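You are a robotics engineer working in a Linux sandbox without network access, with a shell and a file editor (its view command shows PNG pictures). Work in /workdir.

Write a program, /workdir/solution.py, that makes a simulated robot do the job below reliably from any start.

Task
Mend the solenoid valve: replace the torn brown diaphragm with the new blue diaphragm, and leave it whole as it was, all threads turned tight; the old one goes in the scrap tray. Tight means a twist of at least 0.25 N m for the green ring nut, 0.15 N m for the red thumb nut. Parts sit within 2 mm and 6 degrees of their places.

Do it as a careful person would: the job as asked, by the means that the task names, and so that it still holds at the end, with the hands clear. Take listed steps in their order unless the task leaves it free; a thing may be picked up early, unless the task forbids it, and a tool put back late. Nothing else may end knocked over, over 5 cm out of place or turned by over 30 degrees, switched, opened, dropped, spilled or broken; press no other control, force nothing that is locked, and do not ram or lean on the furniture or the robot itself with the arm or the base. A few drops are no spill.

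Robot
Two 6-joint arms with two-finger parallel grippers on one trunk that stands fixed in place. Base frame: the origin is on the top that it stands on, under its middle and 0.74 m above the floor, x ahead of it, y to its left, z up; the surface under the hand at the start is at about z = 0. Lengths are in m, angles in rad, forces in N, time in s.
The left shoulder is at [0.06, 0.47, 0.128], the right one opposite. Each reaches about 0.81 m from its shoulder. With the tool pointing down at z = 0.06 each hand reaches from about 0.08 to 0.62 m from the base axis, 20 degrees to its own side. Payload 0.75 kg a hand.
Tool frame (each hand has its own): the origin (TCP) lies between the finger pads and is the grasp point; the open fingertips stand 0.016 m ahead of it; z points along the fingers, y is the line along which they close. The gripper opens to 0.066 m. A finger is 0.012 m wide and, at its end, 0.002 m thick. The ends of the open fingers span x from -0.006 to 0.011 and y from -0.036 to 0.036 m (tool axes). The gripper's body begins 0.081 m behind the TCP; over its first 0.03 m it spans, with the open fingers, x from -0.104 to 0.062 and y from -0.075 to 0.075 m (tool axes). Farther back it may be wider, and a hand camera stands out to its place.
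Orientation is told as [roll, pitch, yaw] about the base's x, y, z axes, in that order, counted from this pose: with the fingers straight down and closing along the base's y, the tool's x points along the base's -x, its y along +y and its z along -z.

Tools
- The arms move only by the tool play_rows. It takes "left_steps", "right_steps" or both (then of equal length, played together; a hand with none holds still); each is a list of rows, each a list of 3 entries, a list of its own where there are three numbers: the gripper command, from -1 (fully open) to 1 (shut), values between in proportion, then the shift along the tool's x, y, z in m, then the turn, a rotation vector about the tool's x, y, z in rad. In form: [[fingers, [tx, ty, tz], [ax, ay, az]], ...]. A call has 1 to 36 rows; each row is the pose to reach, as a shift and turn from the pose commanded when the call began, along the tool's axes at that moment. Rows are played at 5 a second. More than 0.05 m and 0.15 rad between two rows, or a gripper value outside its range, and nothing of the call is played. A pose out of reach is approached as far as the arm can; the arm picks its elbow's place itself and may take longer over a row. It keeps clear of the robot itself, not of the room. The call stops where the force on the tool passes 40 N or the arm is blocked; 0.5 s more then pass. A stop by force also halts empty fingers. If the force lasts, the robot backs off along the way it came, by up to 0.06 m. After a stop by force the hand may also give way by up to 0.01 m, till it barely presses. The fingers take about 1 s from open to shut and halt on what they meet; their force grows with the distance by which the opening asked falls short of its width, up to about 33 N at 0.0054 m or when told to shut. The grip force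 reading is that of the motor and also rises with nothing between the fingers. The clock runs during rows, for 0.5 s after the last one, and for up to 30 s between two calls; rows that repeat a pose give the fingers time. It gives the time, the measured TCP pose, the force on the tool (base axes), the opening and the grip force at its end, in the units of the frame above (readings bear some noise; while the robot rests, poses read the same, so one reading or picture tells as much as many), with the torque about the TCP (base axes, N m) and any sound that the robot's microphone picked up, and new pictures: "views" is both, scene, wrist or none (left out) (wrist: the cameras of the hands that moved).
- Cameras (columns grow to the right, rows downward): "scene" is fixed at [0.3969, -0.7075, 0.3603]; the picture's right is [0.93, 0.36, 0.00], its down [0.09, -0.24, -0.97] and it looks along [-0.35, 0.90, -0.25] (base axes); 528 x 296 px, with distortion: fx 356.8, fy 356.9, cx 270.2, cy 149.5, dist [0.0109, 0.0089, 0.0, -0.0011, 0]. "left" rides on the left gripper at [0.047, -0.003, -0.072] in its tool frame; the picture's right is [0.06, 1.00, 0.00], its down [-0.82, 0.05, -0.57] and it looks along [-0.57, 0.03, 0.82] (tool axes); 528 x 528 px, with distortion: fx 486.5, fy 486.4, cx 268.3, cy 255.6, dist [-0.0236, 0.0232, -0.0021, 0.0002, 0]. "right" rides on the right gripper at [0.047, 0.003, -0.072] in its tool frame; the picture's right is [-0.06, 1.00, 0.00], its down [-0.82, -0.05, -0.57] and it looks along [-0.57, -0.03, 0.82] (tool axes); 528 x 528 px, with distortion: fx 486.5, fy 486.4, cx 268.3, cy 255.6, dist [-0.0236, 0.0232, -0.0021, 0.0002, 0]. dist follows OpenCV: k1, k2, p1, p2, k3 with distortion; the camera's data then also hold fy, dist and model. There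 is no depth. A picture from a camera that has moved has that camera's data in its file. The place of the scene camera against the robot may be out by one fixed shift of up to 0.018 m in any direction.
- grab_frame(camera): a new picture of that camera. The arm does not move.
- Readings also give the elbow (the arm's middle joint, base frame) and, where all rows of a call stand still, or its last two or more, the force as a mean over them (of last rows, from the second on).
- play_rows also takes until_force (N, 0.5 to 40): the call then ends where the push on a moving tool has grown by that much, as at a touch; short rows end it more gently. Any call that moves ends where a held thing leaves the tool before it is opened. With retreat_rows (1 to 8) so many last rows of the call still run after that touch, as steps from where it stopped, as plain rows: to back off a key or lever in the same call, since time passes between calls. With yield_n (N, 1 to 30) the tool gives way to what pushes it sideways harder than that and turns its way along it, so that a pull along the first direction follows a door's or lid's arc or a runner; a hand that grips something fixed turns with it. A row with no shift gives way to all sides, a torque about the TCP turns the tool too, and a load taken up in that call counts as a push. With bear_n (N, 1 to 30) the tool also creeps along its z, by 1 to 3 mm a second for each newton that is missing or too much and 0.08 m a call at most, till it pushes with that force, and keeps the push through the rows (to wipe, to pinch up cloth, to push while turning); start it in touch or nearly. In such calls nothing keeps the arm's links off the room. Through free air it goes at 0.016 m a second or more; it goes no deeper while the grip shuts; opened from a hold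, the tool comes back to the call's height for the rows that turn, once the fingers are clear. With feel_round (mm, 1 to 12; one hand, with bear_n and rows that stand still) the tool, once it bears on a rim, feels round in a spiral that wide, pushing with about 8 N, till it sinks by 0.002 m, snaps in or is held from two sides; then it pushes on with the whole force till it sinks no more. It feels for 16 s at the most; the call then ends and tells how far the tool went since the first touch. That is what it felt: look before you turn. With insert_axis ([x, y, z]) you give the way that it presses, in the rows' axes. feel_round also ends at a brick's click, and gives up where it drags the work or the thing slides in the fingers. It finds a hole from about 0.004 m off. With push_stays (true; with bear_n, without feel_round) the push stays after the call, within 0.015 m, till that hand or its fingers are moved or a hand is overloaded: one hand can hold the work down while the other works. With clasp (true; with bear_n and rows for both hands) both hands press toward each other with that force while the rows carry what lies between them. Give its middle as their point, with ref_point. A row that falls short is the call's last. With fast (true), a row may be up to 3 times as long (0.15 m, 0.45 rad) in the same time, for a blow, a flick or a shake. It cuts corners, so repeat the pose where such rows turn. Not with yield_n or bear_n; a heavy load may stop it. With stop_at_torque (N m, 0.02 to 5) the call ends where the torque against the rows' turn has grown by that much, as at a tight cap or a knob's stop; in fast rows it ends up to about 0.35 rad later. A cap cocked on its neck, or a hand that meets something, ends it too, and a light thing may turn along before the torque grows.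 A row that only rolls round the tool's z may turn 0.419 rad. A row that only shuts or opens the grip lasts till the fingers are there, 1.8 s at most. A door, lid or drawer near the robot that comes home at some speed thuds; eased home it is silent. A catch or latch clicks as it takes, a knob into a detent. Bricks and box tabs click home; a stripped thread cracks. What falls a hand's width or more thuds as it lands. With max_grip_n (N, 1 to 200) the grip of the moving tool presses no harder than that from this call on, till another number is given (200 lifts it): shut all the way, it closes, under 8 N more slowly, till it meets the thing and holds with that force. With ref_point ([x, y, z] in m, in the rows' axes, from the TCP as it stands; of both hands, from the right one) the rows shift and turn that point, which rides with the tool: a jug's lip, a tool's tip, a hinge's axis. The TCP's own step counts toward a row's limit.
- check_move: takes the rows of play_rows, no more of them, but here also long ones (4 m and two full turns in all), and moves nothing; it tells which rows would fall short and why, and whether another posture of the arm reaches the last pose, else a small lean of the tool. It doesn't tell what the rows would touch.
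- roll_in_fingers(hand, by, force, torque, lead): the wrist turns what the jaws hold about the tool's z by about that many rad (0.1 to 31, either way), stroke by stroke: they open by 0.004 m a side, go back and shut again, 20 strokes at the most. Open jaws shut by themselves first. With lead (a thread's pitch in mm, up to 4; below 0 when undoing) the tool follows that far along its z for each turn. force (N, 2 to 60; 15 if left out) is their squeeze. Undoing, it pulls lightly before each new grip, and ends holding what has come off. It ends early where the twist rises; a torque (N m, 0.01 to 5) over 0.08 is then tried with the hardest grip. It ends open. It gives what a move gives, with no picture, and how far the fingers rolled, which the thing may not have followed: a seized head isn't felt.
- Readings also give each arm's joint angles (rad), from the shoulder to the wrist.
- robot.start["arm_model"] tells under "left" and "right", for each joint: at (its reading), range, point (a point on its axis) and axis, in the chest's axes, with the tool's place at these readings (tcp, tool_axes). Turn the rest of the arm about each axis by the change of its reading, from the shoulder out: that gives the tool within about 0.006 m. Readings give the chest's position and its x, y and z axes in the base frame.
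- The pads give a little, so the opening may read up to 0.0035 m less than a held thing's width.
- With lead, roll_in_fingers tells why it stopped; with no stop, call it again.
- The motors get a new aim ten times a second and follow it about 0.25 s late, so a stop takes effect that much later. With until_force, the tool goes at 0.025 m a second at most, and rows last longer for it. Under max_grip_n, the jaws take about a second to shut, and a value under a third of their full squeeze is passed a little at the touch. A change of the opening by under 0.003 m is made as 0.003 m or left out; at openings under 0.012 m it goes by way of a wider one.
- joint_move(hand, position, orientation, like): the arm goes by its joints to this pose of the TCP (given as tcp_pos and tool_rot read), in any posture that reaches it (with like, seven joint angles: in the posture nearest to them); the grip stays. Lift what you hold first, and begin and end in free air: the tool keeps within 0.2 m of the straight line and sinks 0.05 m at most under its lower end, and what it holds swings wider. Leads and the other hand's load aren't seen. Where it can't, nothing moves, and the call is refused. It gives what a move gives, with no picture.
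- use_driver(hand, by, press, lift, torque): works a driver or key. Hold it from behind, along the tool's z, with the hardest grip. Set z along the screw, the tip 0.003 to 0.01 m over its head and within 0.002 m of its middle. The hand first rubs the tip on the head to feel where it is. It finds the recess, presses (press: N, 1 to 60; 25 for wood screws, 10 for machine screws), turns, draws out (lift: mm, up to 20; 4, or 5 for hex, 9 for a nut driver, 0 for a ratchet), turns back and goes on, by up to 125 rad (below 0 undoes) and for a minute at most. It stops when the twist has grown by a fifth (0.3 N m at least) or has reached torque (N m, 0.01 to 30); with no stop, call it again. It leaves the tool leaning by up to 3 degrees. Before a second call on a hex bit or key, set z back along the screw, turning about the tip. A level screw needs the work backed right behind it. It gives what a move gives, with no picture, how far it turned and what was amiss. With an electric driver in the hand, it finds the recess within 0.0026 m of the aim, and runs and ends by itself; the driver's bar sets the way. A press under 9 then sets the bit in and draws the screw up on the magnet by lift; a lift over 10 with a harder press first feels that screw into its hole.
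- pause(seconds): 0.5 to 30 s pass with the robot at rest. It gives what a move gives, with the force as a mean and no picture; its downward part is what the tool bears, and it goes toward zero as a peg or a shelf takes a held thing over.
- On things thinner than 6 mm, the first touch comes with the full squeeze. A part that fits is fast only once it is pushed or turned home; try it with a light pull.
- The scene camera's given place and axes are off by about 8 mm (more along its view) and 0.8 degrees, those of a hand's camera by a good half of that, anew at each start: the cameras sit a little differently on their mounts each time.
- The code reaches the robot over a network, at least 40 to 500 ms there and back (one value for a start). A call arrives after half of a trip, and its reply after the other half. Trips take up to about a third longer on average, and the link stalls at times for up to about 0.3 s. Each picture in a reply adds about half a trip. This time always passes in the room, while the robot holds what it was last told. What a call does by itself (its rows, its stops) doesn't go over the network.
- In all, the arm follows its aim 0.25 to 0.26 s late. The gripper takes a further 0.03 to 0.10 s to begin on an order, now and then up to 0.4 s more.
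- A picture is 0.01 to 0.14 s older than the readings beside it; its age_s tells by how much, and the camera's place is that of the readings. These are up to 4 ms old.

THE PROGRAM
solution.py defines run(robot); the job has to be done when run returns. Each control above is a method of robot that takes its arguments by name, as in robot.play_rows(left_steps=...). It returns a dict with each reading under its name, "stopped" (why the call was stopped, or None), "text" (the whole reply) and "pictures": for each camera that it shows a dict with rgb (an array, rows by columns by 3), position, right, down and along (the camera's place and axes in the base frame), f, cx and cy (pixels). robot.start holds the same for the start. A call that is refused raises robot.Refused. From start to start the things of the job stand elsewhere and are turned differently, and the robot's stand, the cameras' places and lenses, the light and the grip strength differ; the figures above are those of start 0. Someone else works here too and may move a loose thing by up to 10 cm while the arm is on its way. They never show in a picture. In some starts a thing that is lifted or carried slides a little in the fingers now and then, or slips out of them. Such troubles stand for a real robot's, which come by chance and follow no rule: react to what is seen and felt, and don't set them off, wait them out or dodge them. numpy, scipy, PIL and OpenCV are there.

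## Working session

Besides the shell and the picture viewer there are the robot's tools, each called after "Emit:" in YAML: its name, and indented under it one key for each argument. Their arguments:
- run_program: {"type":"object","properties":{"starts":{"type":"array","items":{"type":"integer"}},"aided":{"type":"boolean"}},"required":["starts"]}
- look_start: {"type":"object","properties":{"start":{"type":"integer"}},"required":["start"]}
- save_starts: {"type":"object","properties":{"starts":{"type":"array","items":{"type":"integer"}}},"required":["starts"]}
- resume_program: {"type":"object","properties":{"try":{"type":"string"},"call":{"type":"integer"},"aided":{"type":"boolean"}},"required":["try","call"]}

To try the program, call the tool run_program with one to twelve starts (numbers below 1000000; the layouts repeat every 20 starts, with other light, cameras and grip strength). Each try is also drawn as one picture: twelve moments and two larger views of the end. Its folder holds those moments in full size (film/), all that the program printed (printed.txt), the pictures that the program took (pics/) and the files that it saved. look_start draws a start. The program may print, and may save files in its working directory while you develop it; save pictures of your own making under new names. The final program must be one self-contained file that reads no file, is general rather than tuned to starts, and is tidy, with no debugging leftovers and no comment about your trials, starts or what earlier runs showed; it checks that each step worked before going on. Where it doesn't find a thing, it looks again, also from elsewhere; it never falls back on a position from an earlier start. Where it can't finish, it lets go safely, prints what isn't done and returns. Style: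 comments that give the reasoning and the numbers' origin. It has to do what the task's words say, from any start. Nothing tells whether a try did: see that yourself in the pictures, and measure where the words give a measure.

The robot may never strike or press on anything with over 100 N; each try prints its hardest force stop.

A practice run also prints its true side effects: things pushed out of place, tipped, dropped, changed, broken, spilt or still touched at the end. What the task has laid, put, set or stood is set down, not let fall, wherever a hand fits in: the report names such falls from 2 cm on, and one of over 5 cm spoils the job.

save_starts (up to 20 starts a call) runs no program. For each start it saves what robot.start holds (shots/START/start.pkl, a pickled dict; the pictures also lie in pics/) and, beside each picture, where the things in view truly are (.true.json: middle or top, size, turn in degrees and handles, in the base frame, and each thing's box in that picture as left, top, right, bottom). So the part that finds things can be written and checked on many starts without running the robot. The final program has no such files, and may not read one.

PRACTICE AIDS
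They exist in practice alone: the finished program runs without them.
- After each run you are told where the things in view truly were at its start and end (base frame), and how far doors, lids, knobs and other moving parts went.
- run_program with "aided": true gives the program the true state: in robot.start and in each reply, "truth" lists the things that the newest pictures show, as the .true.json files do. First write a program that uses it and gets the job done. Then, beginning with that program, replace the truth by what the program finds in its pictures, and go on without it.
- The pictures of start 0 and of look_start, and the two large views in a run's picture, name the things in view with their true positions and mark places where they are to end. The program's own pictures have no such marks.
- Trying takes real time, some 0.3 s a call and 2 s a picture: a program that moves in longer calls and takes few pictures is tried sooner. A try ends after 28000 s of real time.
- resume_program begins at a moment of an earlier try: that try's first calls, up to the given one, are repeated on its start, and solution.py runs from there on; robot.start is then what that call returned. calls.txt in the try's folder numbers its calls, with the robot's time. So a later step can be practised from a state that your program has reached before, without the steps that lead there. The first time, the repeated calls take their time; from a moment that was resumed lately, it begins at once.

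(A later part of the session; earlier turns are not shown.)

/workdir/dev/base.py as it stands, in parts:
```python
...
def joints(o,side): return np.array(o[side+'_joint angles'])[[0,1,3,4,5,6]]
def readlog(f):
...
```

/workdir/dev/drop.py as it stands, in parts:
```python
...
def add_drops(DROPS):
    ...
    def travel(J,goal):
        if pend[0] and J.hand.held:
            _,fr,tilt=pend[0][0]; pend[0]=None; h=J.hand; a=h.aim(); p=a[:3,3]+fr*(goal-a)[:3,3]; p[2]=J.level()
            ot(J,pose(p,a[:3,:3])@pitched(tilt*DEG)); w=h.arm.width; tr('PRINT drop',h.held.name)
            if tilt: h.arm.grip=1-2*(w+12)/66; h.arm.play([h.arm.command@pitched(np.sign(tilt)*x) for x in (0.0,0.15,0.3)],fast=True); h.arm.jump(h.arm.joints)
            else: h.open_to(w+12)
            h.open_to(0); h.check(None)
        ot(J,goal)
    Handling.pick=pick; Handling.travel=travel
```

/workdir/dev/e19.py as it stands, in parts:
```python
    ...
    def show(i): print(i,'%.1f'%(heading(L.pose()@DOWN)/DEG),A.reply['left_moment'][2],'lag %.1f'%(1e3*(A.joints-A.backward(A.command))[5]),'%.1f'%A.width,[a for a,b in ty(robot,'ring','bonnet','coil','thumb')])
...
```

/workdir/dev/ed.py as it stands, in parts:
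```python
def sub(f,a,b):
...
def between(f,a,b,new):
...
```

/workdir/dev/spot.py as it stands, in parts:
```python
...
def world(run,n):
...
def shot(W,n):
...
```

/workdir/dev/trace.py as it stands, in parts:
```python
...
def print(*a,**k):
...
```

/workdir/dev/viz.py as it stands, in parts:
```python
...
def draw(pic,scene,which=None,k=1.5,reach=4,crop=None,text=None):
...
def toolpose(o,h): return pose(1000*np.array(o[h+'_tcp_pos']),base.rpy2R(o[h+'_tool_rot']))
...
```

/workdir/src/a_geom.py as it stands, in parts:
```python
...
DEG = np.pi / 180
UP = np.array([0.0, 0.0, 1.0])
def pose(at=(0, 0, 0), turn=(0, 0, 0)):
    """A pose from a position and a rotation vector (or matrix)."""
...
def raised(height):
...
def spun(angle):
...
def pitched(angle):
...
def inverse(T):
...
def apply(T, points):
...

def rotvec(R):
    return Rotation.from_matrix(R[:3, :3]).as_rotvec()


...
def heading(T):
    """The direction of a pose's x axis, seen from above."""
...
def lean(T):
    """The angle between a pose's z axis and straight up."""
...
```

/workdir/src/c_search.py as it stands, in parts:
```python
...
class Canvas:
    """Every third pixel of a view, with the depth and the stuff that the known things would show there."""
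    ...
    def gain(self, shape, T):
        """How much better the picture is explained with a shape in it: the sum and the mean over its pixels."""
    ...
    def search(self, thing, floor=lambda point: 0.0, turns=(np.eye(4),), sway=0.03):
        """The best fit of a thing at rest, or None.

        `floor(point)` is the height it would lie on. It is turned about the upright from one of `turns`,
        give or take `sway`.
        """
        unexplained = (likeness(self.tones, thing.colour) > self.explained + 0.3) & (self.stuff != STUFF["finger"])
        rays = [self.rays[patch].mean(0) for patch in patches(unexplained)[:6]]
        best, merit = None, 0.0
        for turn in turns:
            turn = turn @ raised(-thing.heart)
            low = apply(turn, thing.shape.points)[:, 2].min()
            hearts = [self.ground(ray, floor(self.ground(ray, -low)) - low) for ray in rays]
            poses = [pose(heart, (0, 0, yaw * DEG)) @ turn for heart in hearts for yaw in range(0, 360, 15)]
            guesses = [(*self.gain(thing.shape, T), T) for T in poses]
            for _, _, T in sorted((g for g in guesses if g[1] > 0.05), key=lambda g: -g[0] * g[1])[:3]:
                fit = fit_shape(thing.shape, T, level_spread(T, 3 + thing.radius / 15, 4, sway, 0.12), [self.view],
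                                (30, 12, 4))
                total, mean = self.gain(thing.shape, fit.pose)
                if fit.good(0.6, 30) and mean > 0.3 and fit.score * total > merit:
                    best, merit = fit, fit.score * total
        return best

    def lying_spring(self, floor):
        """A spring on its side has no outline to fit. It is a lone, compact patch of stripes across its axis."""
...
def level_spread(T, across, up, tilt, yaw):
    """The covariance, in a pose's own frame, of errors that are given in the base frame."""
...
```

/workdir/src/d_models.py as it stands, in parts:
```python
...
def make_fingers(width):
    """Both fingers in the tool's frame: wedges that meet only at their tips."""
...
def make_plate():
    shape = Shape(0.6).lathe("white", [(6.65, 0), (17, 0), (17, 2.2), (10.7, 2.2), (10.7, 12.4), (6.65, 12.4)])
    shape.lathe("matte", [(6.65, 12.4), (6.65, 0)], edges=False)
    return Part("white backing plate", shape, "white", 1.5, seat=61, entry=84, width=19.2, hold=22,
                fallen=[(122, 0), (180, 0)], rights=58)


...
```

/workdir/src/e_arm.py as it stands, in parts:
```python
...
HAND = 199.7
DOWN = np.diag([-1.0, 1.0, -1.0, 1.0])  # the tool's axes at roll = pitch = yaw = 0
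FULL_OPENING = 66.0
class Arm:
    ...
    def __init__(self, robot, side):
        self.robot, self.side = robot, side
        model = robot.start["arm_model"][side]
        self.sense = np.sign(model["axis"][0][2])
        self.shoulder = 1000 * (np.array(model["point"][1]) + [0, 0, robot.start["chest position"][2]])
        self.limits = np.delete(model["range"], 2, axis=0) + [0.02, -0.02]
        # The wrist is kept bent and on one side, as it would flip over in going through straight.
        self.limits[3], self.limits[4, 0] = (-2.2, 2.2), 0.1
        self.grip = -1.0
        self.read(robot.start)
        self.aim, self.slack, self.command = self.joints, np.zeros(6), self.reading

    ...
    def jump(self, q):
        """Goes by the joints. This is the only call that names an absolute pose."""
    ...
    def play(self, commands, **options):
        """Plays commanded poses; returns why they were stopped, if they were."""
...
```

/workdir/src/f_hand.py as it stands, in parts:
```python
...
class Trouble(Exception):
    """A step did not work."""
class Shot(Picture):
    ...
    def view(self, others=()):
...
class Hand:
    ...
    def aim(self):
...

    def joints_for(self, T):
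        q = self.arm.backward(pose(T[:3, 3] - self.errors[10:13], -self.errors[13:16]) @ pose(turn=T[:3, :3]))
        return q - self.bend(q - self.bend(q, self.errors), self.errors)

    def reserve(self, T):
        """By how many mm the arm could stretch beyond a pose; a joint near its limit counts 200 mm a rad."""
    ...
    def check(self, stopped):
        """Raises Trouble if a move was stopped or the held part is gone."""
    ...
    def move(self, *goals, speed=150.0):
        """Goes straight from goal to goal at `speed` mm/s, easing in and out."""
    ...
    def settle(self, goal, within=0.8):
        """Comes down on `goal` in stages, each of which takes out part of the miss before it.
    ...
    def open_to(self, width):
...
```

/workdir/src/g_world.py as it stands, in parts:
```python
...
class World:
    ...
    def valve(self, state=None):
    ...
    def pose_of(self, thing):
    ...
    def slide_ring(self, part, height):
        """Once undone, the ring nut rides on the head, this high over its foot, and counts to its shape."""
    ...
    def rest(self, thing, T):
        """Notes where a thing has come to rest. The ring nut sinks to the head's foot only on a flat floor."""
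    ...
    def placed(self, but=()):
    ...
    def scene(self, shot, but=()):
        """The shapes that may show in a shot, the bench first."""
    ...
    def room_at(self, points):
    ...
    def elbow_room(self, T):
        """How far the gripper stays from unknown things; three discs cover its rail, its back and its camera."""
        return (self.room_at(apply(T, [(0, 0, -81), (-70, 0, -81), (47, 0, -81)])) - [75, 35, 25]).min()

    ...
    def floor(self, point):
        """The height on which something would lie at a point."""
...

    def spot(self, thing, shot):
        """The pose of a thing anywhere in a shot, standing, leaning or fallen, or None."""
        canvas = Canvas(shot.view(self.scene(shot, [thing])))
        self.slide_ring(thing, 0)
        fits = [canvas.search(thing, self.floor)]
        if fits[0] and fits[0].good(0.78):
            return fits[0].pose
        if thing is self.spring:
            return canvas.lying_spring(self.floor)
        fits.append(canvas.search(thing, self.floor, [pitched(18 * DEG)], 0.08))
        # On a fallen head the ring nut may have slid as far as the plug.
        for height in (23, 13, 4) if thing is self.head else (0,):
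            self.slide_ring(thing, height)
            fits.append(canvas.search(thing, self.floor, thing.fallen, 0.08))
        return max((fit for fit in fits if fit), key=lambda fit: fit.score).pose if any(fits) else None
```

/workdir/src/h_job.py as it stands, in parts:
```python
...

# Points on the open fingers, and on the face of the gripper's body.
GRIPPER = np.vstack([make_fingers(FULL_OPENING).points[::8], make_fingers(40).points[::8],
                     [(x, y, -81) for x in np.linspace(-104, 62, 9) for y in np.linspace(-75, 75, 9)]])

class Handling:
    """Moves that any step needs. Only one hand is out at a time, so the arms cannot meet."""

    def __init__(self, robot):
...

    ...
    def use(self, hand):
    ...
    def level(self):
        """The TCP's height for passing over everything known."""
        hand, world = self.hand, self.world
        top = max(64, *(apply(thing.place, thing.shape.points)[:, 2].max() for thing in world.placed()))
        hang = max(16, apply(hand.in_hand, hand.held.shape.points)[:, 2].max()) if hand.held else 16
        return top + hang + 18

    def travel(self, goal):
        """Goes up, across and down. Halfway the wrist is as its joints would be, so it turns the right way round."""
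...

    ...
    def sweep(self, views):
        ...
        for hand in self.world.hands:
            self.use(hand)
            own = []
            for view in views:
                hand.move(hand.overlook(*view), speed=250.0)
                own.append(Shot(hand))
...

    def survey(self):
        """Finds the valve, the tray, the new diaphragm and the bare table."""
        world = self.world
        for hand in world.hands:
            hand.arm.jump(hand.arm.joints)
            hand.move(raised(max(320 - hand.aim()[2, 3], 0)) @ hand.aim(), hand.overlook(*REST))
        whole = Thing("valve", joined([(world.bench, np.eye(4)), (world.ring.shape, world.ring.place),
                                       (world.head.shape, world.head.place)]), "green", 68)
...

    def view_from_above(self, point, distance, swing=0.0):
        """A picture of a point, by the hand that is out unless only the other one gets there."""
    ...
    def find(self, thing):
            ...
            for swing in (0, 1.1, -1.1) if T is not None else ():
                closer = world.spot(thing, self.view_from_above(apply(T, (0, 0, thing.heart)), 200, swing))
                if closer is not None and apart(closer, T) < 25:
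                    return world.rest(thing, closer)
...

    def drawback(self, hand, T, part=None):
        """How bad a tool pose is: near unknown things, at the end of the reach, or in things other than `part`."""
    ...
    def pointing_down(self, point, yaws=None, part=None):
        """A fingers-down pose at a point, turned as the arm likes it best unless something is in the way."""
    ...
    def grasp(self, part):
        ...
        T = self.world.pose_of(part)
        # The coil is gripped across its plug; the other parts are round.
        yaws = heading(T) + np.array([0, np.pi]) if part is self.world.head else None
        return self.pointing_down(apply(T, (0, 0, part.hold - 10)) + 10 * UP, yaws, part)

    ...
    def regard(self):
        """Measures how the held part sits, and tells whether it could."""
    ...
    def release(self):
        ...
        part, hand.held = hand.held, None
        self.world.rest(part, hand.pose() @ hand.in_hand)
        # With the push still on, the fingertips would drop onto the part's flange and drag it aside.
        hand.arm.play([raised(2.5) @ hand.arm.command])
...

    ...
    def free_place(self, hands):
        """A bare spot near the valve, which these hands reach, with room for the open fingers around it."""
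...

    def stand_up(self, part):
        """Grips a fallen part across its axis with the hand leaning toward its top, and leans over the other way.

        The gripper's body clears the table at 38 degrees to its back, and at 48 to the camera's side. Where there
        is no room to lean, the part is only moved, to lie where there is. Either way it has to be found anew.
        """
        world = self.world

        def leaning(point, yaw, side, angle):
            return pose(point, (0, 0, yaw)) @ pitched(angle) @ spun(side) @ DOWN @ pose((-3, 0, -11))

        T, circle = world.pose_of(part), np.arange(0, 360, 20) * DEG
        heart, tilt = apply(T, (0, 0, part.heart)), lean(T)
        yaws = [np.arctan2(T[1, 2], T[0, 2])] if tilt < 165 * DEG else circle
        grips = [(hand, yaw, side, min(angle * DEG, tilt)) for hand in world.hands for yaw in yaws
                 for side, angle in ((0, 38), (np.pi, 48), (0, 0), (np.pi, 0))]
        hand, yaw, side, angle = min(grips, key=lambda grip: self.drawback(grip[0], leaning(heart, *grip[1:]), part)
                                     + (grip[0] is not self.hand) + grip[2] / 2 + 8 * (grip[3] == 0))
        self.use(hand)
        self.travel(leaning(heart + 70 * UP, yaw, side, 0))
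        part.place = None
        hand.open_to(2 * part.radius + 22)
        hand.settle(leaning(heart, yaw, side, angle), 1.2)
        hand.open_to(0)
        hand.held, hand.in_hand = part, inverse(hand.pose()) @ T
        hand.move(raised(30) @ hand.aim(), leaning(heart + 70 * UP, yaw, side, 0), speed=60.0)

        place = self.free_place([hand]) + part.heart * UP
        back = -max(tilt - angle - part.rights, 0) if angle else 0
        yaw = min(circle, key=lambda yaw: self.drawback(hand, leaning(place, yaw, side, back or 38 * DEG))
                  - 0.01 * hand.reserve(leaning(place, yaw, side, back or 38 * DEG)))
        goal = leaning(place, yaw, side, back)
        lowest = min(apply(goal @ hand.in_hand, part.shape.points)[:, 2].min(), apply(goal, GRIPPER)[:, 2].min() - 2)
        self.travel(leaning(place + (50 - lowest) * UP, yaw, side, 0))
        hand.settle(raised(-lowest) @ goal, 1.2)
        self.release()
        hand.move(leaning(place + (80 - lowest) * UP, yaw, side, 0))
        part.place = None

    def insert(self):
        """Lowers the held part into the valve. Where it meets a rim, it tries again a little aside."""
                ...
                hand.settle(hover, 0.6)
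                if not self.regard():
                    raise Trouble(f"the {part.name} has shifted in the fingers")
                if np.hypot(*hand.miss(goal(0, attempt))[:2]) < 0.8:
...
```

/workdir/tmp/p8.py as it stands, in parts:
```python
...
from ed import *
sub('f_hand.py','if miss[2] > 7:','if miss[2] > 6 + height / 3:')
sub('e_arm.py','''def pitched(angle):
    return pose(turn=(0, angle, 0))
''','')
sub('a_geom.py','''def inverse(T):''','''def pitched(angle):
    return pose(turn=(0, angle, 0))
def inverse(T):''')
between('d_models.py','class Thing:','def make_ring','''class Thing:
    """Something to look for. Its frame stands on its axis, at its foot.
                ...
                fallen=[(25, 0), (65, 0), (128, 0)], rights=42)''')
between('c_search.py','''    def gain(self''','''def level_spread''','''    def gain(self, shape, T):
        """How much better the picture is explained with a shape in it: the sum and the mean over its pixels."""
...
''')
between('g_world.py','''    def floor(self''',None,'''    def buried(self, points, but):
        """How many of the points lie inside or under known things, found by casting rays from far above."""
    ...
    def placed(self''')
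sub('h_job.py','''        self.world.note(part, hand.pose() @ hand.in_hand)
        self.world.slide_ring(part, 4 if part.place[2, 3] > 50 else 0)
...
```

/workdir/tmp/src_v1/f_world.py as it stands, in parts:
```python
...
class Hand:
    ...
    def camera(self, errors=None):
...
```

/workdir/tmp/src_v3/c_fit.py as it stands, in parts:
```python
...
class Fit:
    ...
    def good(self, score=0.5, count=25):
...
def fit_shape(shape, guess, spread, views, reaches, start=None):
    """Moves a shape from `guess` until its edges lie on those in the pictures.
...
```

```bash
cd /workdir/dev; python3 - <<'E'
from ed import *
between('g_world.py','    def spot',None,'''    def spot(self, thing, shot):
        """The pose of a thing anywhere in a shot, standing, leaning or fallen, or None."""
        canvas = Canvas(shot.view(self.scene(shot, [thing])))
        self.slide_ring(thing, 0)
        fits = [canvas.search(thing, self.floor)]
        if fits[0] and thing is self.head:
            # Only the plug tells how the head is turned, and only once the rest has been fitted.
            T = max((fits[0].pose @ spun(turn * DEG) for turn in range(0, 360, 5)),
                    key=lambda T: canvas.gain(thing.shape, T))
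            fits = [fit_shape(thing.shape, T, level_spread(T, 1, 1, 0.01, 0.05), [canvas.view], (12, 4))]
        if fits[0] and fits[0].good(0.78):
            return fits[0].pose
        if thing is self.spring:
            return canvas.lying_spring(self.floor)
        fits.append(canvas.search(thing, self.floor, [pitched(18 * DEG)], 0.08))
        # On a fallen head the ring nut may have slid as far as the plug.
        for height in (23, 4) if thing is self.head else (0,):
            self.slide_ring(thing, height)
            fits.append(canvas.search(thing, self.floor, thing.fallen, 0.08))
        return max((fit for fit in fits if fit), key=lambda fit: fit.score).pose if any(fits) else None


''')
sub('h_job.py','''                closer = world.spot(thing, self.view_from_above(apply(T, (0, 0, thing.heart)), 200, swing))
''','''                middle, distance = apply(T, (0, 0, thing.height / 2)), 160 + max(2 * thing.radius, 1.6 * thing.height)
                closer = world.spot(thing, self.view_from_above(middle, distance, swing))
''')
sub('h_job.py','''        # The coil is gripped across its plug; the other parts are round.
        yaws = heading(T) + np.array([0, np.pi]) if part is self.world.head else None
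''','''        # The coil is gripped across its plug, the way round that suits this hand at the valve. The others are round.
        about = np.cos(heading(self.world.valve()) - self.hand.facing) < 0
        yaws = [heading(T) + np.pi * about] if part is self.world.head else None
''')
sub('/workdir/dev/drop.py','''            if tilt: h.arm.grip=1-2*(w+12)/66; h.arm.play([h.arm.command@pitched(np.sign(tilt)*x) for x in (0.0,0.15,0.3)],fast=True); h.arm.jump(h.arm.joints)
            else: h.open_to(w+12)
            h.open_to(0); h.check(None)
''','''            h.open_to(w+12); h.open_to(0); h.move(pose(p,a[:3,:3]))
''')
sub('/workdir/dev/drop.py','p[2]=J.level()','p[2]=J.level() if h.held.name!="spring" or fr>0.5 else 60')
E
python3 tp.py 042 | grep -A4 "thumb"; cd ..; TRIES=4 ./mkd 039_start123 221 6 10 "{'new':[(1,0.0,30)],'plate':[(1,0.0,40)],'spring':[(1,0.0,20)],'head':[(1,0.0,40)]}"
```

```text
DATA thumb [119, 121, 123, 125] [ 90. 166.  69.] 0 from [ 90.   125.   145.44]
   119 (array([ 86., 166.,  70.]), 1, -77) ['sc 0.87/202 g 0.55 z-1 t1']
   121 (array([ 87., 166.,  69.]), 1, -74) ['sc 0.86/314 g 0.60 z-1 t1']
   123 (array([ 87., 166.,  68.]), 1, -73) ['sc 0.90/312 g 0.67 z-2 t1']
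   125 (array([ 86., 166.,  70.]), 1, -95) ['sc 0.76/314 g 0.49 z-1 t1', 'sc 0.68/263 g 0.46 z-1 t1', '-', '-']
try=runs/039_start123 call=221
```

Emit:
resume_program:
  try: "runs/039_start123"
  call: 221
  aided: true

```text
start 123: the program ran to its end; ended at 593 s after 102 calls; force stops 1, the hardest at 50 N; side effects: tv plate is still touched; tv leaflet is still touched; picture: runs/045_start123/film.png
truly, at the start (base frame, m): new blue diaphragm middle [0.185, 0.276, 0.013], turned -102.0 degrees; grey valve bonnet middle [0.2, 0.05, 0.097], turned -90.0 degrees; solenoid coil middle [0.2, 0.041, 0.11], turned -90.0 degrees; green ring nut middle [0.2, 0.05, 0.065], turned -90.0 degrees; red thumb nut middle [0.2, 0.05, 0.13], turned -90.0 degrees; scrap tray top [0.198, -0.231, 0.004], turned -113.0 degrees; leaflet middle [0.457, 0.063, 0.133], turned -80.0 degrees; scrap tray middle [0.198, -0.231, 0.018], turned -113.0 degrees; silicone grease tub middle [0.605, -0.39, 0.03], turned -75.0 degrees
truly, at the end (base frame, m): new blue diaphragm middle [0.2, 0.05, 0.071], turned -99.0 degrees; white backing plate middle [0.17, 0.226, 0.074], turned -178.0 degrees; valve spring middle [0.098, 0.227, 0.01], turned -87.0 degrees; grey valve bonnet middle [0.087, 0.136, 0.036], turned -90.0 degrees; solenoid coil middle [0.087, 0.127, 0.049], turned -90.0 degrees; green ring nut middle [0.087, 0.135, 0.009], turned 73.0 degrees; red thumb nut middle [0.087, 0.136, 0.069], turned -90.0 degrees; torn brown diaphragm middle [0.199, -0.229, 0.017], turned -90.0 degrees; scrap tray top [0.198, -0.231, 0.004], turned -113.0 degrees; scrap tray middle [0.198, -0.231, 0.018], turned -113.0 degrees; leaflet middle [0.481, -0.035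, 0.133], turned -72.0 degrees
FAILED 102 AssertionError()
```

```bash
cd /workdir; cat > tv <<'E'
#!/bin/bash
grep -v "  cal\| settle\| regard\|TEXT\|== pick\|== insert\|== find\|^  \|^$" /workdir/runs/$1*/trace.txt | sed 's/(the readings are.*//; s/ cpu.*//' | cut -c1-${W:-160} | tail -n +${2:-1} | head -${N:-50}
E
chmod +x tv; ./tv 045
```

```text
0 == fit_in new blue diaphragm t 0 right
4  measure new blue diaphragm True #2 1.00/169 185.8 275.1 0.3 yaw -1 lean 0.1 TRUE 185 276 foot 0 yaw -102 tilt 0
PRINT drop new blue diaphragm
PRINT Trouble: the new blue diaphragm slipped out of the fingers
18 == fit_in new blue diaphragm t 425.1 left
22  found new blue diaphragm 160.4 298.8 -0.3 yaw -1 lean 0.5 TRUE 160 300 foot 0 yaw -100 tilt 0
25  measure new blue diaphragm True #6 1.00/171 160.7 299.1 0.2 yaw -1 lean 0.4 TRUE 160 300 foot 0 yaw -100 tilt 0
47  press True [ 0.3 -0.1 -0.3] [1.6, -11.7, 17.4] TRUE 200 50 foot 58 yaw -99 tilt 0
55  measure new blue diaphragm True #13 0.82/156 200.6 50.0 57.7 yaw 1 lean 0.2 TRUE 200 50 foot 58 yaw -99 tilt 0
55 == fit_in white backing plate t 490.2 left
58  measure white backing plate True #14 0.91/198 253.7 321.8 -0.5 yaw -90 lean 0.2 TRUE 253 322 foot 0 yaw -89 tilt 0
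PRINT drop white backing plate
PRINT Trouble: the white backing plate slipped out of the fingers
77 == fit_in white backing plate t 531.6 left
81  found white backing plate 237.9 371.4 12.5 yaw -166 lean 179.8 
81 == stand_up white backing plate t 539.6 left
PRINT Trouble: a pose was out of reach
94 == set_down [200. 255.   0.] t 574.7 left
STOPPED 95 stopped in row 19 (left hand): the arm was blocked (hand on something outside); the commanded pose is now the measured one
PRINT Trouble: stopped in row 19 (left hand): the arm was blocked (hand on something outside); the commanded pose is now the measured one
97 == set_down [200. 255.   0.] t 582.5 left
STOPPED 98 stopped in row 7 (left hand): the arm was blocked; the commanded pose is now the measured one
PRINT Trouble: stopped in row 7 (left hand): the arm was blocked; the commanded pose is now the measured one
100 == set_down [200. 255.   0.] t 588.5 left
STOPPED 101 stopped in row 9 (left hand): the force on the tool passed its limit at 50 N 
PRINT Trouble: stopped in row 9 (left hand): the force on the tool passed its limit at 50 N 
Traceback (most recent call last):
AssertionError
END 102 592.4
```

```bash
cd /workdir/dev; cat > cl.py <<'E'
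from viz import *
np.set_printoptions(precision=2,suppress=True,linewidth=200)
L=readlog(glob.glob('/workdir/runs/'+sys.argv[1]+'*')[0]+'/log.pkl')
for n in range(int(sys.argv[2]),int(sys.argv[3])+1):
    name,k,o=L[n]
    if name=='grab_frame': continue
    h='left' if 'left_steps' in k or k.get('hand')=='left' else 'right'; T=toolpose(o,h)
    print(n,name[:4],h[0],len(k.get(h+'_steps',[])),T[:3,3].round(),'z',T[:3,2].round(2),'q',base.joints(o,h).round(2),'w%.0f'%(1e3*o[h+'_width']),'F%.0f'%np.linalg.norm(o[h+'_ft_force']),[l[:150] for l in o['text'].split('\n') if 'reach' in l or 'heard' in l])
E
python3 cl.py 045 80 94
```

```text
80 play l 7 [237. 417. 121.] z [ 0.07  0.19 -0.98] q [ 0.51 -0.52  2.43 -0.21  1.26 -1.04] w66 F7 []
82 play l 18 [244. 370.  96.] z [ 0.06  0.01 -1.  ] q [ 0.54 -0.43  2.45 -0.04  1.08  0.5 ] w66 F7 []
83 play l 2 [244. 370.  96.] z [ 0.06  0.01 -1.  ] q [ 0.54 -0.43  2.45 -0.04  1.08  0.5 ] w56 F7 []
84 play l 9 [249. 374.  44.] z [-0.57  0.05 -0.82] q [0.34 0.15 2.18 0.14 1.4  0.22] w56 F13 []
85 play l 5 [249. 374.  28.] z [-0.57  0.05 -0.82] q [0.34 0.19 2.2  0.14 1.35 0.21] w56 F8 []
86 play l 3 [246. 374.  21.] z [-0.57  0.05 -0.82] q [0.34 0.2  2.21 0.15 1.32 0.2 ] w56 F8 []
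87 play l 2 [246. 374.  15.] z [-0.57  0.05 -0.82] q [0.34 0.22 2.22 0.15 1.3  0.2 ] w56 F8 []
88 play l 2 [246. 374.  12.] z [-0.57  0.05 -0.82] q [0.34 0.23 2.22 0.15 1.29 0.2 ] w56 F8 []
89 play l 2 [246. 374.  11.] z [-0.57  0.05 -0.82] q [0.34 0.23 2.22 0.15 1.29 0.19] w32 F9 []
90 play l 12 [243. 370.  93.] z [ 0.05  0.02 -1.  ] q [ 0.54 -0.42  2.45 -0.04  1.07  0.5 ] w32 F13 []
91 play l 17 [207. 245. 116.] z [ 0.06 -0.02 -1.  ] q [ 1.02 -0.25  2.22 -0.05  1.12 -0.41] w32 F8 []
92 play l 16 [187. 262.  80.] z [ 0.1  -0.95 -0.29] q [ 0.17 -0.05  2.98  1.77  1.22 -2.94] w32 F10 ["left hand out of reach, approached as far as the arm can: row 15 (row 15: the arm would meet the robot's body; short by 0.003 m and 0.122 rad)"]
93 join l 0 [187. 262.  79.] z [ 0.1  -0.95 -0.29] q [ 0.17 -0.05  2.98  1.78  1.22 -2.94] w32 F7 []
94 play l 7 [192. 263. 115.] z [ 0.12 -0.95 -0.3 ] q [ 0.16 -0.36  2.94  1.65  1.16 -2.58] w32 F15 []
```

```bash
cd /workdir/dev; cat > t.py <<'E'
from spot import *
import spot
run=glob.glob('/workdir/runs/042*')[0]; spot.L=L=readlog(run+'/log.pkl'); W=world('/workdir/runs/039_start123',196)
for t in (W.head,W.spring,W.plate,W.old,W.new): t.place=None
ims=[]
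for n in (121,123,125):
    s=shot(W,n); T=W.spot(W.head,s); W.slide_ring(W.head,0); p,c,o=s.view(W.scene(s,[W.head])); print(heading(W.valve())/DEG,heading(T)/DEG,lean(T)/DEG,np.arctan2(T[1,2],T[0,2])/DEG)
    ims.append(draw(p,[(sh,inverse(c)@P) for sh,P in [(W.head.shape,T)]+o],[0],k=2.2,crop=(164,184,200,200),text=str(n)))
show(ims,3)
E
python3 t.py 042
```

```text
-89.08244129533989 -85.06692210654947 0.5828417346595547 -77.89896257248787
-89.07401603571088 -84.70256118580778 0.578364634351994 -81.24228297869962
-89.08367256551328 -85.49903718789236 0.93348826464141 -103.91273625689631
```

```bash
cd /workdir/dev; python3 - <<'E'
from ed import *
between('g_world.py','        if fits[0] and thing is self.head:','        if fits[0] and fits[0].good','')
sub('g_world.py','''three discs cover its rail, its back and its camera."""
        return (self.room_at(apply(T, [(0, 0, -81), (-70, 0, -81), (47, 0, -81)])) - [75, 35, 25]).min()''','''discs cover its rail, its back, its camera and the wrist."""
        discs = apply(T, [(0, 0, -81), (-70, 0, -81), (47, 0, -81), (0, 0, -HAND)])
        return (self.room_at(discs) - [75, 35, 25, 45]).min()''')
sub('e_arm.py','''        self.limits[3], self.limits[4, 0] = (-2.2, 2.2), 0.1
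''','''        self.limits[3], self.limits[4, 0] = (-2.2, 2.2), 0.1
        # With the elbow folded any farther, the wrist would meet the shoulder.
        self.limits[2, 1] = 2.75
''')
sub('f_hand.py','''    def joints_for(self, T):''','''    def hang(self):
        """How far the fingertips, or what they hold, stand out beyond the TCP."""
        return max(16, apply(self.in_hand, self.held.shape.points)[:, 2].max()) if self.held else 16

    def askew(self):
        """Whether the held part leans too much to be set upright by leaning the hand."""
        return lean(DOWN @ self.in_hand) > 25 * DEG

    def joints_for(self, T):''')
between('h_job.py','''        hand, world = self.hand, self.world
        top = max''','    def travel','''        world = self.world
        top = max(64, *(apply(thing.place, thing.shape.points)[:, 2].max() for thing in world.placed()))
        return top + self.hand.hang() + 18

''')
sub('h_job.py','''        hand, world = self.hand, self.world
        if hand.held is world.head:
''','''        hand, world = self.hand, self.world
        if hand.askew():
            return self.pointing_down(foot + hand.hang() * UP)
        if hand.held is world.head:
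''')
sub('h_job.py','''        self.world.rest(part, hand.pose() @ hand.in_hand)
''','''        if not hand.askew():
            self.world.rest(part, hand.pose() @ hand.in_hand)
''')
sub('h_job.py','''                if not self.regard():
''','''                if not self.regard() or hand.askew():
''')
sub('h_job.py','''        self.use(hand)
        self.travel(leaning(heart + 70 * UP, yaw, side, 0))
        part.place = None
''','''        self.use(hand)
        self.travel(leaning(heart + 70 * UP, yaw, side, 0))
        part.place = None
''')
between('h_job.py','    def stand_up','    def insert','''    def stand_up(self, part):
        """Grips a fallen part across its axis with the hand leaning toward its top, and leans over the other way.

        The gripper's body clears the table at 38 degrees to its back, and at 48 to the camera's side. Where there
        is no room to lean, the part is only moved, to lie where there is. Either way it has to be found anew.
        """
        world = self.world

        def leaning(point, yaw, side, angle):
            return pose(point, (0, 0, yaw)) @ pitched(angle) @ spun(side) @ DOWN @ pose((-3, 0, -11))

        def cost(hand, point, yaw, side, angle):
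            return max(self.drawback(hand, leaning(point, yaw, side, angle)),
                       self.drawback(hand, leaning(point + 70 * UP, yaw, side, 0)))

        T, part.place, circle = world.pose_of(part), None, np.arange(0, 360, 20) * DEG
        heart, tilt = apply(T, (0, 0, part.heart)), lean(T)
        yaws = [np.arctan2(T[1, 2], T[0, 2])] if tilt < 165 * DEG else circle
        grips = [(hand, heart, yaw, side, min(angle * DEG, tilt)) for hand in world.hands for yaw in yaws
                 for side, angle in ((0, 38), (np.pi, 48), (0, 0), (np.pi, 0))]
        hand, _, yaw, side, angle = grip = min(
            grips, key=lambda grip: cost(*grip) + (grip[0] is not self.hand) + grip[3] / 2 + 8 * (grip[4] == 0))
        if cost(*grip) > 60:
            raise Trouble(f"the {part.name} lies where no hand gets at it")
        self.use(hand)
        self.travel(leaning(heart + 70 * UP, yaw, side, 0))
        hand.open_to(2 * part.radius + 22)
        hand.settle(leaning(heart, yaw, side, angle), 1.2)
        hand.open_to(0)
        hand.held, hand.in_hand = part, inverse(hand.pose()) @ T
        hand.move(raised(30) @ hand.aim(), leaning(heart + 70 * UP, yaw, side, 0), speed=60.0)

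        place = self.free_place([hand]) + part.heart * UP
        # Each mm that the grip lies above the foot lets the hand lean a fifth of a degree farther.
        back = angle - np.clip(tilt - part.rights, angle, (88 + part.heart / 5) * DEG) if angle else 0
        yaw = min(circle, key=lambda yaw: cost(hand, place, yaw, side, back or 38 * DEG)
                  - 0.01 * hand.reserve(leaning(place, yaw, side, back or 38 * DEG)))
        goal = leaning(place, yaw, side, back)
        lowest = min(apply(goal @ hand.in_hand, part.shape.points)[:, 2].min(), apply(goal, GRIPPER)[:, 2].min() - 2)
        self.travel(leaning(place + (50 - lowest) * UP, yaw, side, 0))
        hand.settle(raised(-lowest) @ goal, 1.2)
        self.release()
        part.place = None
        hand.move(leaning(place + (80 - lowest) * UP, yaw, side, 0))

''')
E
python3 t.py 042; cd ..; python3 - <<'E'
import sys; sys.path.insert(0,'dev')
from viz import *
m=0
for r in glob.glob('runs/039*'):
    for n,k,o in readlog(r+'/log.pkl'):
        if 'left_tcp_pos' in o: m=max(m,base.joints(o,'left')[2],base.joints(o,'right')[2])
print(m)
E
TRIES=4 ./mkd 039_start123 256 7 10 "{'plate':[(1,0.0,40)],'spring':[(1,0.0,20)],'head':[(1,0.0,40)]}"
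```

```text
-89.08244129533989 -85.10875528536934 0.5724191637178777 -73.70426399738345
-89.07401603571088 -84.64896517297663 0.5559374616669613 -78.6070700003418
-89.08367256551328 -85.42366467200706 0.9188414357292565 -104.95794611747345
2.529
try=runs/039_start123 call=256
```

Emit:
resume_program:
  try: "runs/039_start123"
  call: 256
  aided: true

```text
start 123: the program ran to its end; ended at 1226 s after 324 calls; force stops 0; side effects: none; picture: runs/046_start123/film.png
truly, at the start (base frame, m): new blue diaphragm middle [0.185, 0.276, 0.013], turned -102.0 degrees; grey valve bonnet middle [0.2, 0.05, 0.097], turned -90.0 degrees; solenoid coil middle [0.2, 0.041, 0.11], turned -90.0 degrees; green ring nut middle [0.2, 0.05, 0.065], turned -90.0 degrees; red thumb nut middle [0.2, 0.05, 0.13], turned -90.0 degrees; scrap tray top [0.198, -0.231, 0.004], turned -113.0 degrees; leaflet middle [0.457, 0.063, 0.133], turned -80.0 degrees; scrap tray middle [0.198, -0.231, 0.018], turned -113.0 degrees; silicone grease tub middle [0.605, -0.39, 0.03], turned -75.0 degrees
truly, at the end (base frame, m): new blue diaphragm middle [0.2, 0.05, 0.071], turned -102.0 degrees; white backing plate middle [0.173, 0.23, 0.007], turned -136.0 degrees; valve spring middle [0.098, 0.227, 0.01], turned -87.0 degrees; grey valve bonnet middle [0.087, 0.136, 0.036], turned -90.0 degrees; solenoid coil middle [0.087, 0.127, 0.049], turned -90.0 degrees; green ring nut middle [0.087, 0.135, 0.009], turned 73.0 degrees; red thumb nut middle [0.087, 0.136, 0.069], turned -90.0 degrees; torn brown diaphragm middle [0.199, -0.229, 0.017], turned -90.0 degrees; scrap tray top [0.198, -0.231, 0.004], turned -113.0 degrees; leaflet middle [0.457, 0.063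, 0.133], turned -80.0 degrees; scrap tray middle [0.198, -0.231, 0.018], turned -113.0 degrees
FAILED 324 AssertionError()
```

```bash
cd /workdir; ./tv 046
```

```text
0 == fit_in white backing plate t 0 left
3  measure white backing plate True #1 0.96/200 253.3 322.0 0.9 yaw -90 lean 0.2 TRUE 253 322 foot 0 yaw -89 tilt 0
PRINT drop white backing plate
PRINT Trouble: the white backing plate slipped out of the fingers
17 == fit_in white backing plate t 482.9 left
21  found white backing plate 264.6 293.2 11.4 yaw 179 lean 179.9 TRUE 265 295 foot 0 yaw -135 tilt 180
21 == stand_up white backing plate t 490.8 left
45  found white backing plate 183.5 241.3 12.4 yaw -151 lean 179.7 
45 == stand_up white backing plate t 550.7 left
69  found white backing plate 182.1 225.2 11.9 yaw 179 lean 179.9 TRUE 182 226 foot 0 yaw -140 tilt 180
69 == stand_up white backing plate t 610.6 left
93  found white backing plate 171.2 236.8 11.7 yaw -166 lean 179.8 TRUE 171 238 foot 0 yaw 20 tilt 180
93 == stand_up white backing plate t 670.0 left
PRINT Trouble: the white backing plate does not stay standing
121 == fit_in white backing plate t 732.9 left
125  found white backing plate 185.3 232.6 12.2 yaw -166 lean 179.6 TRUE 185 233 foot 0 yaw -158 tilt 180
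125 == stand_up white backing plate t 741.0 left
149  found white backing plate 180.0 234.7 12.1 yaw -166 lean 179.7 
149 == stand_up white backing plate t 800.5 left
173  found white backing plate 181.5 231.8 12.3 yaw 179 lean 179.3 
173 == stand_up white backing plate t 860.6 left
197  found white backing plate 180.6 229.0 12.1 yaw 179 lean 179.4 TRUE 180 230 foot 0 yaw 46 tilt 180
197 == stand_up white backing plate t 920.2 left
PRINT Trouble: the white backing plate does not stay standing
220 == fit_in white backing plate t 976.0 left
224  found white backing plate 182.8 229.6 12.1 yaw 179 lean 179.8 TRUE 183 230 foot 0 yaw -139 tilt 180
224 == stand_up white backing plate t 984.1 left
248  found white backing plate 178.5 231.6 12.2 yaw -166 lean 179.9 TRUE 178 232 foot 0 yaw 39 tilt 180
248 == stand_up white backing plate t 1044.1 left
272  found white backing plate 178.6 232.4 11.9 yaw -151 lean 179.7 TRUE 178 233 foot 0 yaw -146 tilt 180
272 == stand_up white backing plate t 1103.9 left
301  found white backing plate 178.7 240.1 12.0 yaw 179 lean 179.7 
301 == stand_up white backing plate t 1170.7 left
PRINT Trouble: the white backing plate does not stay standing
Traceback (most recent call last):
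AssertionError
END 324 1226.3
```

```bash
cd /workdir/dev; python3 - <<'E'
from ed import *
between('h_job.py','        # Each mm that the grip lies','        yaw = min(circle','''        back = -max(tilt - angle - part.rights, 0) if angle else 0
''')
between('h_job.py','# Points on the open fingers','class Handling','''# Points on the open fingers, on the face of the gripper's body and on the wrist.
GRIPPER = np.vstack([make_fingers(FULL_OPENING).points[::8], make_fingers(40).points[::8],
                     [(x, y, -81) for x in np.linspace(-104, 62, 9) for y in np.linspace(-75, 75, 9)],
                     [(x, y, z) for x in (-45, 45) for y in range(-40, 41, 20) for z in range(-240, -100, 20)]])


''')
sub('d_models.py','rights=58','rights=62')
E
cd ..; TRIES=3 ./mkd 039_start123 256 7 10 "{'plate':[(1,0.0,40)],'spring':[(1,0.0,20)],'head':[(1,0.0,40)]}"
```

```text
try=runs/039_start123 call=256
```

Emit:
resume_program:
  try: "runs/039_start123"
  call: 256
  aided: true

```text
start 123: the program ran to its end; ended at 1095 s after 273 calls; force stops 0; side effects: none; picture: runs/047_start123/film.png
truly, at the start (base frame, m): new blue diaphragm middle [0.185, 0.276, 0.013], turned -102.0 degrees; grey valve bonnet middle [0.2, 0.05, 0.097], turned -90.0 degrees; solenoid coil middle [0.2, 0.041, 0.11], turned -90.0 degrees; green ring nut middle [0.2, 0.05, 0.065], turned -90.0 degrees; red thumb nut middle [0.2, 0.05, 0.13], turned -90.0 degrees; scrap tray top [0.198, -0.231, 0.004], turned -113.0 degrees; leaflet middle [0.457, 0.063, 0.133], turned -80.0 degrees; scrap tray middle [0.198, -0.231, 0.018], turned -113.0 degrees; silicone grease tub middle [0.605, -0.39, 0.03], turned -75.0 degrees
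truly, at the end (base frame, m): new blue diaphragm middle [0.2, 0.05, 0.071], turned -102.0 degrees; white backing plate middle [0.2, 0.051, 0.068], turned -83.0 degrees; valve spring middle [0.2, 0.049, 0.084], turned -77.0 degrees; grey valve bonnet middle [0.087, 0.1, 0.037], turned 89.0 degrees; solenoid coil middle [0.087, 0.098, 0.02], turned 89.0 degrees; green ring nut middle [0.087, 0.096, 0.034], turned -61.0 degrees; torn brown diaphragm middle [0.199, -0.229, 0.017], turned -90.0 degrees; scrap tray top [0.198, -0.231, 0.004], turned -113.0 degrees; scrap tray middle [0.198, -0.231, 0.018], turned -113.0 degrees; leaflet middle [0.457, 0.063, 0.133], turned -80.0 degrees
FAILED 273 AssertionError()
```

```bash
cd /workdir; ./tv 047
```

```text
0 == fit_in white backing plate t 0 left
3  measure white backing plate True #1 0.92/210 253.7 321.7 0.3 yaw -90 lean 0.3 TRUE 253 322 foot 0 yaw -89 tilt 0
PRINT drop white backing plate
PRINT Trouble: the white backing plate slipped out of the fingers
17 == fit_in white backing plate t 483.1 left
21  found white backing plate 241.0 340.7 -1.6 yaw 14 lean 0.1 TRUE 241 343 foot 0 yaw -86 tilt 0
24  measure white backing plate True #4 0.96/199 241.4 342.4 -0.1 yaw 14 lean 0.2 TRUE 241 343 foot 0 yaw -86 tilt 0
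55  press True [ 0.1  0.9 -1.4] [0.6, -2.7, 6.1] TRUE 200 51 foot 63 yaw -84 tilt 0
63  measure white backing plate True #13 0.96/212 200.6 50.6 60.8 yaw 14 lean 0.7 TRUE 200 51 foot 61 yaw -83 tilt 0
63 == fit_in spring t 560.5 left
66  measure spring True #15 0.96/114 99.7 226.0 -1.4 yaw -90 lean 0.4 TRUE 98 227 foot 0 yaw -87 tilt 0
PRINT drop spring
PRINT Trouble: the spring slipped out of the fingers
80 == fit_in spring t 593.3 left
86  found spring -13.7 338.8 8.7 yaw -55 lean 90.0 TRUE -10 332 foot -4 yaw -147 tilt 90
86 == stand_up spring t 604.2 left
110  found spring 101.0 225.3 -1.3 yaw 29 lean 0.6 TRUE 101 227 foot 0 yaw -75 tilt 0
113  measure spring True #21 0.99/119 101.9 225.7 -1.3 yaw 29 lean 0.1 TRUE 101 227 foot 0 yaw -75 tilt 0
135  press True [ 0.2 -0.1 -1.5] [0.6, -3.1, 6.5] TRUE 200 49 foot 75 yaw -76 tilt 0
143  measure spring True #28 0.98/122 200.3 50.1 74.7 yaw 29 lean 0.7 TRUE 200 49 foot 74 yaw -77 tilt 0
143 == fit_in valve head t 707.6 left
146  measure valve head True #30 0.87/349 87.8 135.4 -0.1 yaw -90 lean 0.5 TRUE 87 136 foot 0 yaw -90 tilt 0
PRINT drop valve head
PRINT Trouble: the valve head slipped out of the fingers
160 == fit_in valve head t 739.7 left
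PRINT Trouble: the valve head is not to be found
216 == fit_in valve head t 914.5 right
PRINT Trouble: the valve head is not to be found
Traceback (most recent call last):
AssertionError
END 273 1095.0
```

```bash
cd /workdir/dev; python3 fv.py 047 n162 n164 n166; python3 tt.py 047 bonnet 160 166
```

```text
160 play 2 [-0.0, 0.0, 0.0] [84.8, 126.7, 177.1] w66.0 ([87, 100, 37], 89.0, 138)
161 play 7 [102.2, -10.0, -35.6] [75.0, 225.3, 214.0] w66.0 ([87, 100, 37], 89.0, 138)
163 play 8 [-32.6, -55.8, -5.9] [20.7, 202.1, 215.5] w66.0 ([87, 100, 37], 89.0, 138)
165 play 18 [-98.7, 119.4, -14.8] [170.8, 181.5, 219.1] w66.0 ([87, 100, 37], 89.0, 138)
```

View /workdir/tmp/a.png

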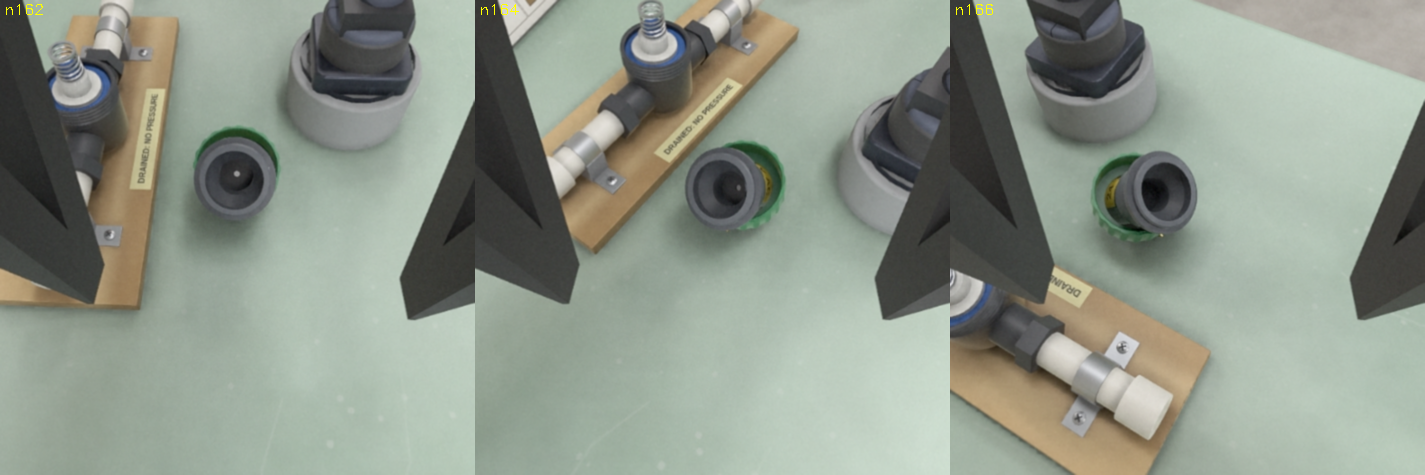

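```bash
cd /workdir; TRIES=4 ./mkd 039_start123 327 9 10 "{'head':[(1,0.4,0)]}"
```

```text
try=runs/039_start123 call=327
```

Emit:
resume_program:
  try: "runs/039_start123"
  call: 327
  aided: true

```text
start 123: the program ran to its end; ended at 692 s after 52 calls; force stops 0; side effects: none; picture: runs/048_start123/film.png
truly, at the start (base frame, m): new blue diaphragm middle [0.185, 0.276, 0.013], turned -102.0 degrees; grey valve bonnet middle [0.2, 0.05, 0.097], turned -90.0 degrees; solenoid coil middle [0.2, 0.041, 0.11], turned -90.0 degrees; green ring nut middle [0.2, 0.05, 0.065], turned -90.0 degrees; red thumb nut middle [0.2, 0.05, 0.13], turned -90.0 degrees; scrap tray top [0.198, -0.231, 0.004], turned -113.0 degrees; leaflet middle [0.457, 0.063, 0.133], turned -80.0 degrees; scrap tray middle [0.198, -0.231, 0.018], turned -113.0 degrees; silicone grease tub middle [0.605, -0.39, 0.03], turned -75.0 degrees
truly, at the end (base frame, m): new blue diaphragm middle [0.2, 0.05, 0.071], turned -101.0 degrees; white backing plate middle [0.2, 0.051, 0.068], turned -88.0 degrees; valve spring middle [0.201, 0.049, 0.084], turned -83.0 degrees; grey valve bonnet middle [0.045, 0.106, 0.025], turned -72.0 degrees; solenoid coil middle [0.035, 0.095, 0.019], turned -72.0 degrees; green ring nut middle [0.049, 0.107, 0.03], turned 123.0 degrees; red thumb nut middle [0.015, 0.099, 0.013], turned -72.0 degrees; torn brown diaphragm middle [0.199, -0.229, 0.017], turned -90.0 degrees; scrap tray top [0.198, -0.231, 0.004], turned -113.0 degrees; scrap tray middle [0.198, -0.231, 0.018], turned -113.0 degrees; leaflet middle [0.457, 0.063, 0.133], turned -80.0 degrees
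FAILED 52 AssertionError()
```

```bash
cd /workdir; ./tv 048
```

```text
0 == fit_in valve head t 0 left
3  measure valve head True #2 0.87/342 87.8 135.5 0.1 yaw -90 lean 0.6 TRUE 87 136 foot 0 yaw -90 tilt 0
PRINT drop valve head
PRINT Trouble: the valve head slipped out of the fingers
17 == fit_in valve head t 596.3 left
23  found valve head 78.1 112.6 34.4 yaw -72 lean 109.9 TRUE 45 106 foot -16 yaw -72 tilt 112
23 == stand_up valve head t 612.3 left
PRINT Trouble: a pose was out of reach
30 == fit_in valve head t 632.8 left
34  found valve head 78.4 113.0 34.7 yaw -72 lean 109.8 TRUE 45 106 foot -16 yaw -72 tilt 112
34 == stand_up valve head t 642.6 left
PRINT Trouble: a pose was out of reach
41 == fit_in valve head t 661.2 left
45  found valve head 78.3 112.9 34.5 yaw -72 lean 109.8 TRUE 45 106 foot -16 yaw -72 tilt 112
45 == stand_up valve head t 672.2 left
PRINT Trouble: a pose was out of reach
Traceback (most recent call last):
AssertionError
END 52 691.5
```

```bash
cd /workdir/dev; python3 cl.py 048 24 29; python3 - <<'E'
from ed import *
between('h_job.py','    def stand_up','    def insert','''    def stand_up(self, part):
        """Grips a fallen part across its axis with the hand leaning toward its top, and leans over the other way.

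        The gripper's body clears the table at 38 degrees to its back, and at 48 to the camera's side. Where there
        is no room to lean, the part is only moved, to lie where there is. Either way it has to be found anew.
        """
        world = self.world
        T, part.place, circle = world.pose_of(part), None, np.arange(0, 360, 20) * DEG
        heart, tilt = apply(T, (0, 0, part.heart)), lean(T)
        opening = 44 if part is world.head else 2 * part.radius + 20

        def leaning(point, yaw, side, angle, bank=0.0):
            """The pose with the pads' ends at `point`; `bank` turns it about the part's axis."""
            turn = pitched(tilt) @ spun(bank) @ pitched(angle - tilt) @ spun(side) @ DOWN
            return pose(point, (0, 0, yaw)) @ turn @ pose((-3, 0, -11))

        def cost(hand, point, yaw, side, angle, bank=0.0):
            poses = leaning(point, yaw, side, angle, bank), leaning(point + 70 * UP, yaw, side, 0, bank)
            return (max(self.drawback(hand, T) for T in poses) - 0.01 * hand.reserve(poses[0])
                    + (hand is not self.hand) + side / 2 + 8 * (angle == 0) + 10 * abs(bank))

        yaws = [np.arctan2(T[1, 2], T[0, 2])] if tilt < 165 * DEG else circle
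        grips = [(hand, heart, yaw, side, min(angle * DEG, tilt), bank * DEG) for hand in world.hands for yaw in yaws
                 for side, angle in ((0, 38), (np.pi, 48), (0, 0), (np.pi, 0)) for bank in (0, -25, 25)]
        hand, _, yaw, side, angle, bank = grip = min(grips, key=lambda grip: cost(*grip))
        if cost(*grip) > 60:
            raise Trouble(f"the {part.name} lies where no hand gets at it")
        above, goal = leaning(heart + 70 * UP, yaw, side, 0, bank), leaning(*grip[1:])
        self.use(hand)
        self.travel(above)
        hand.open_to(opening)
        hand.settle(raised(max(world.floor(heart) - lowest(goal, make_fingers(opening).points), 0)) @ goal, 1.2)
        hand.open_to(0)
        hand.held, hand.in_hand = part, inverse(hand.pose()) @ T
        hand.move(raised(30) @ hand.aim(), above, speed=60.0)

        place = self.free_place([hand]) + part.heart * UP
        back = -max(tilt - angle - part.rights, 0) if angle else 0
        yaw = min(circle, key=lambda yaw: cost(hand, place, yaw, side, back or 38 * DEG))
        goal = leaning(place, yaw, side, back)
        place -= min(lowest(goal @ hand.in_hand, part.shape.points), lowest(goal, GRIPPER) - 2) * UP
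        self.travel(leaning(place + 50 * UP, yaw, side, 0))
        hand.settle(leaning(place, yaw, side, back), 1.2)
        self.release()
        part.place = None
        hand.move(leaning(place + 80 * UP, yaw, side, 0))

''')
sub('a_geom.py','''def rotvec(R):''','''def lowest(T, points):
    return apply(T, points)[:, 2].min()


def rotvec(R):''')
sub('c_search.py','low = apply(turn, thing.shape.points)[:, 2].min()','low = lowest(turn, thing.shape.points)')
E
cd ..; TRIES=4 ./mk 048 17 9 10
```

```text
24 play l 16 [ 0. 84. 95.] z [ 0.04 -0.05 -1.  ] q [ 1.75  0.16  1.82 -0.05  1.12 -1.18] w66 F7 []
25 play l 2 [ 0. 85. 94.] z [ 0.04 -0.05 -1.  ] q [ 1.75  0.16  1.82 -0.05  1.12 -1.18] w66 F7 []
26 play l 9 [ 1. 86. 79.] z [ 0.04 -0.05 -1.  ] q [ 1.75  0.18  1.85 -0.05  1.07 -1.18] w66 F7 ["left hand out of reach, approached as far as the arm can: row 4 (row 4: the arm would meet the robot's body; short by 0.004 m and 0.0 rad)"]
27 join l 0 [ 1. 86. 79.] z [ 0.04 -0.05 -1.  ] q [ 1.75  0.18  1.86 -0.05  1.07 -1.18] w66 F3 []
28 play l 2 [ 1. 86. 79.] z [ 0.04 -0.05 -1.  ] q [ 1.75  0.18  1.86 -0.05  1.07 -1.18] w66 F3 []
29 play l 9 [  1.  86. 128.] z [ 0.04 -0.04 -1.  ] q [ 1.75  0.12  1.76 -0.05  1.23 -1.19] w66 F10 []
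try=runs/048_start123 call=344
```

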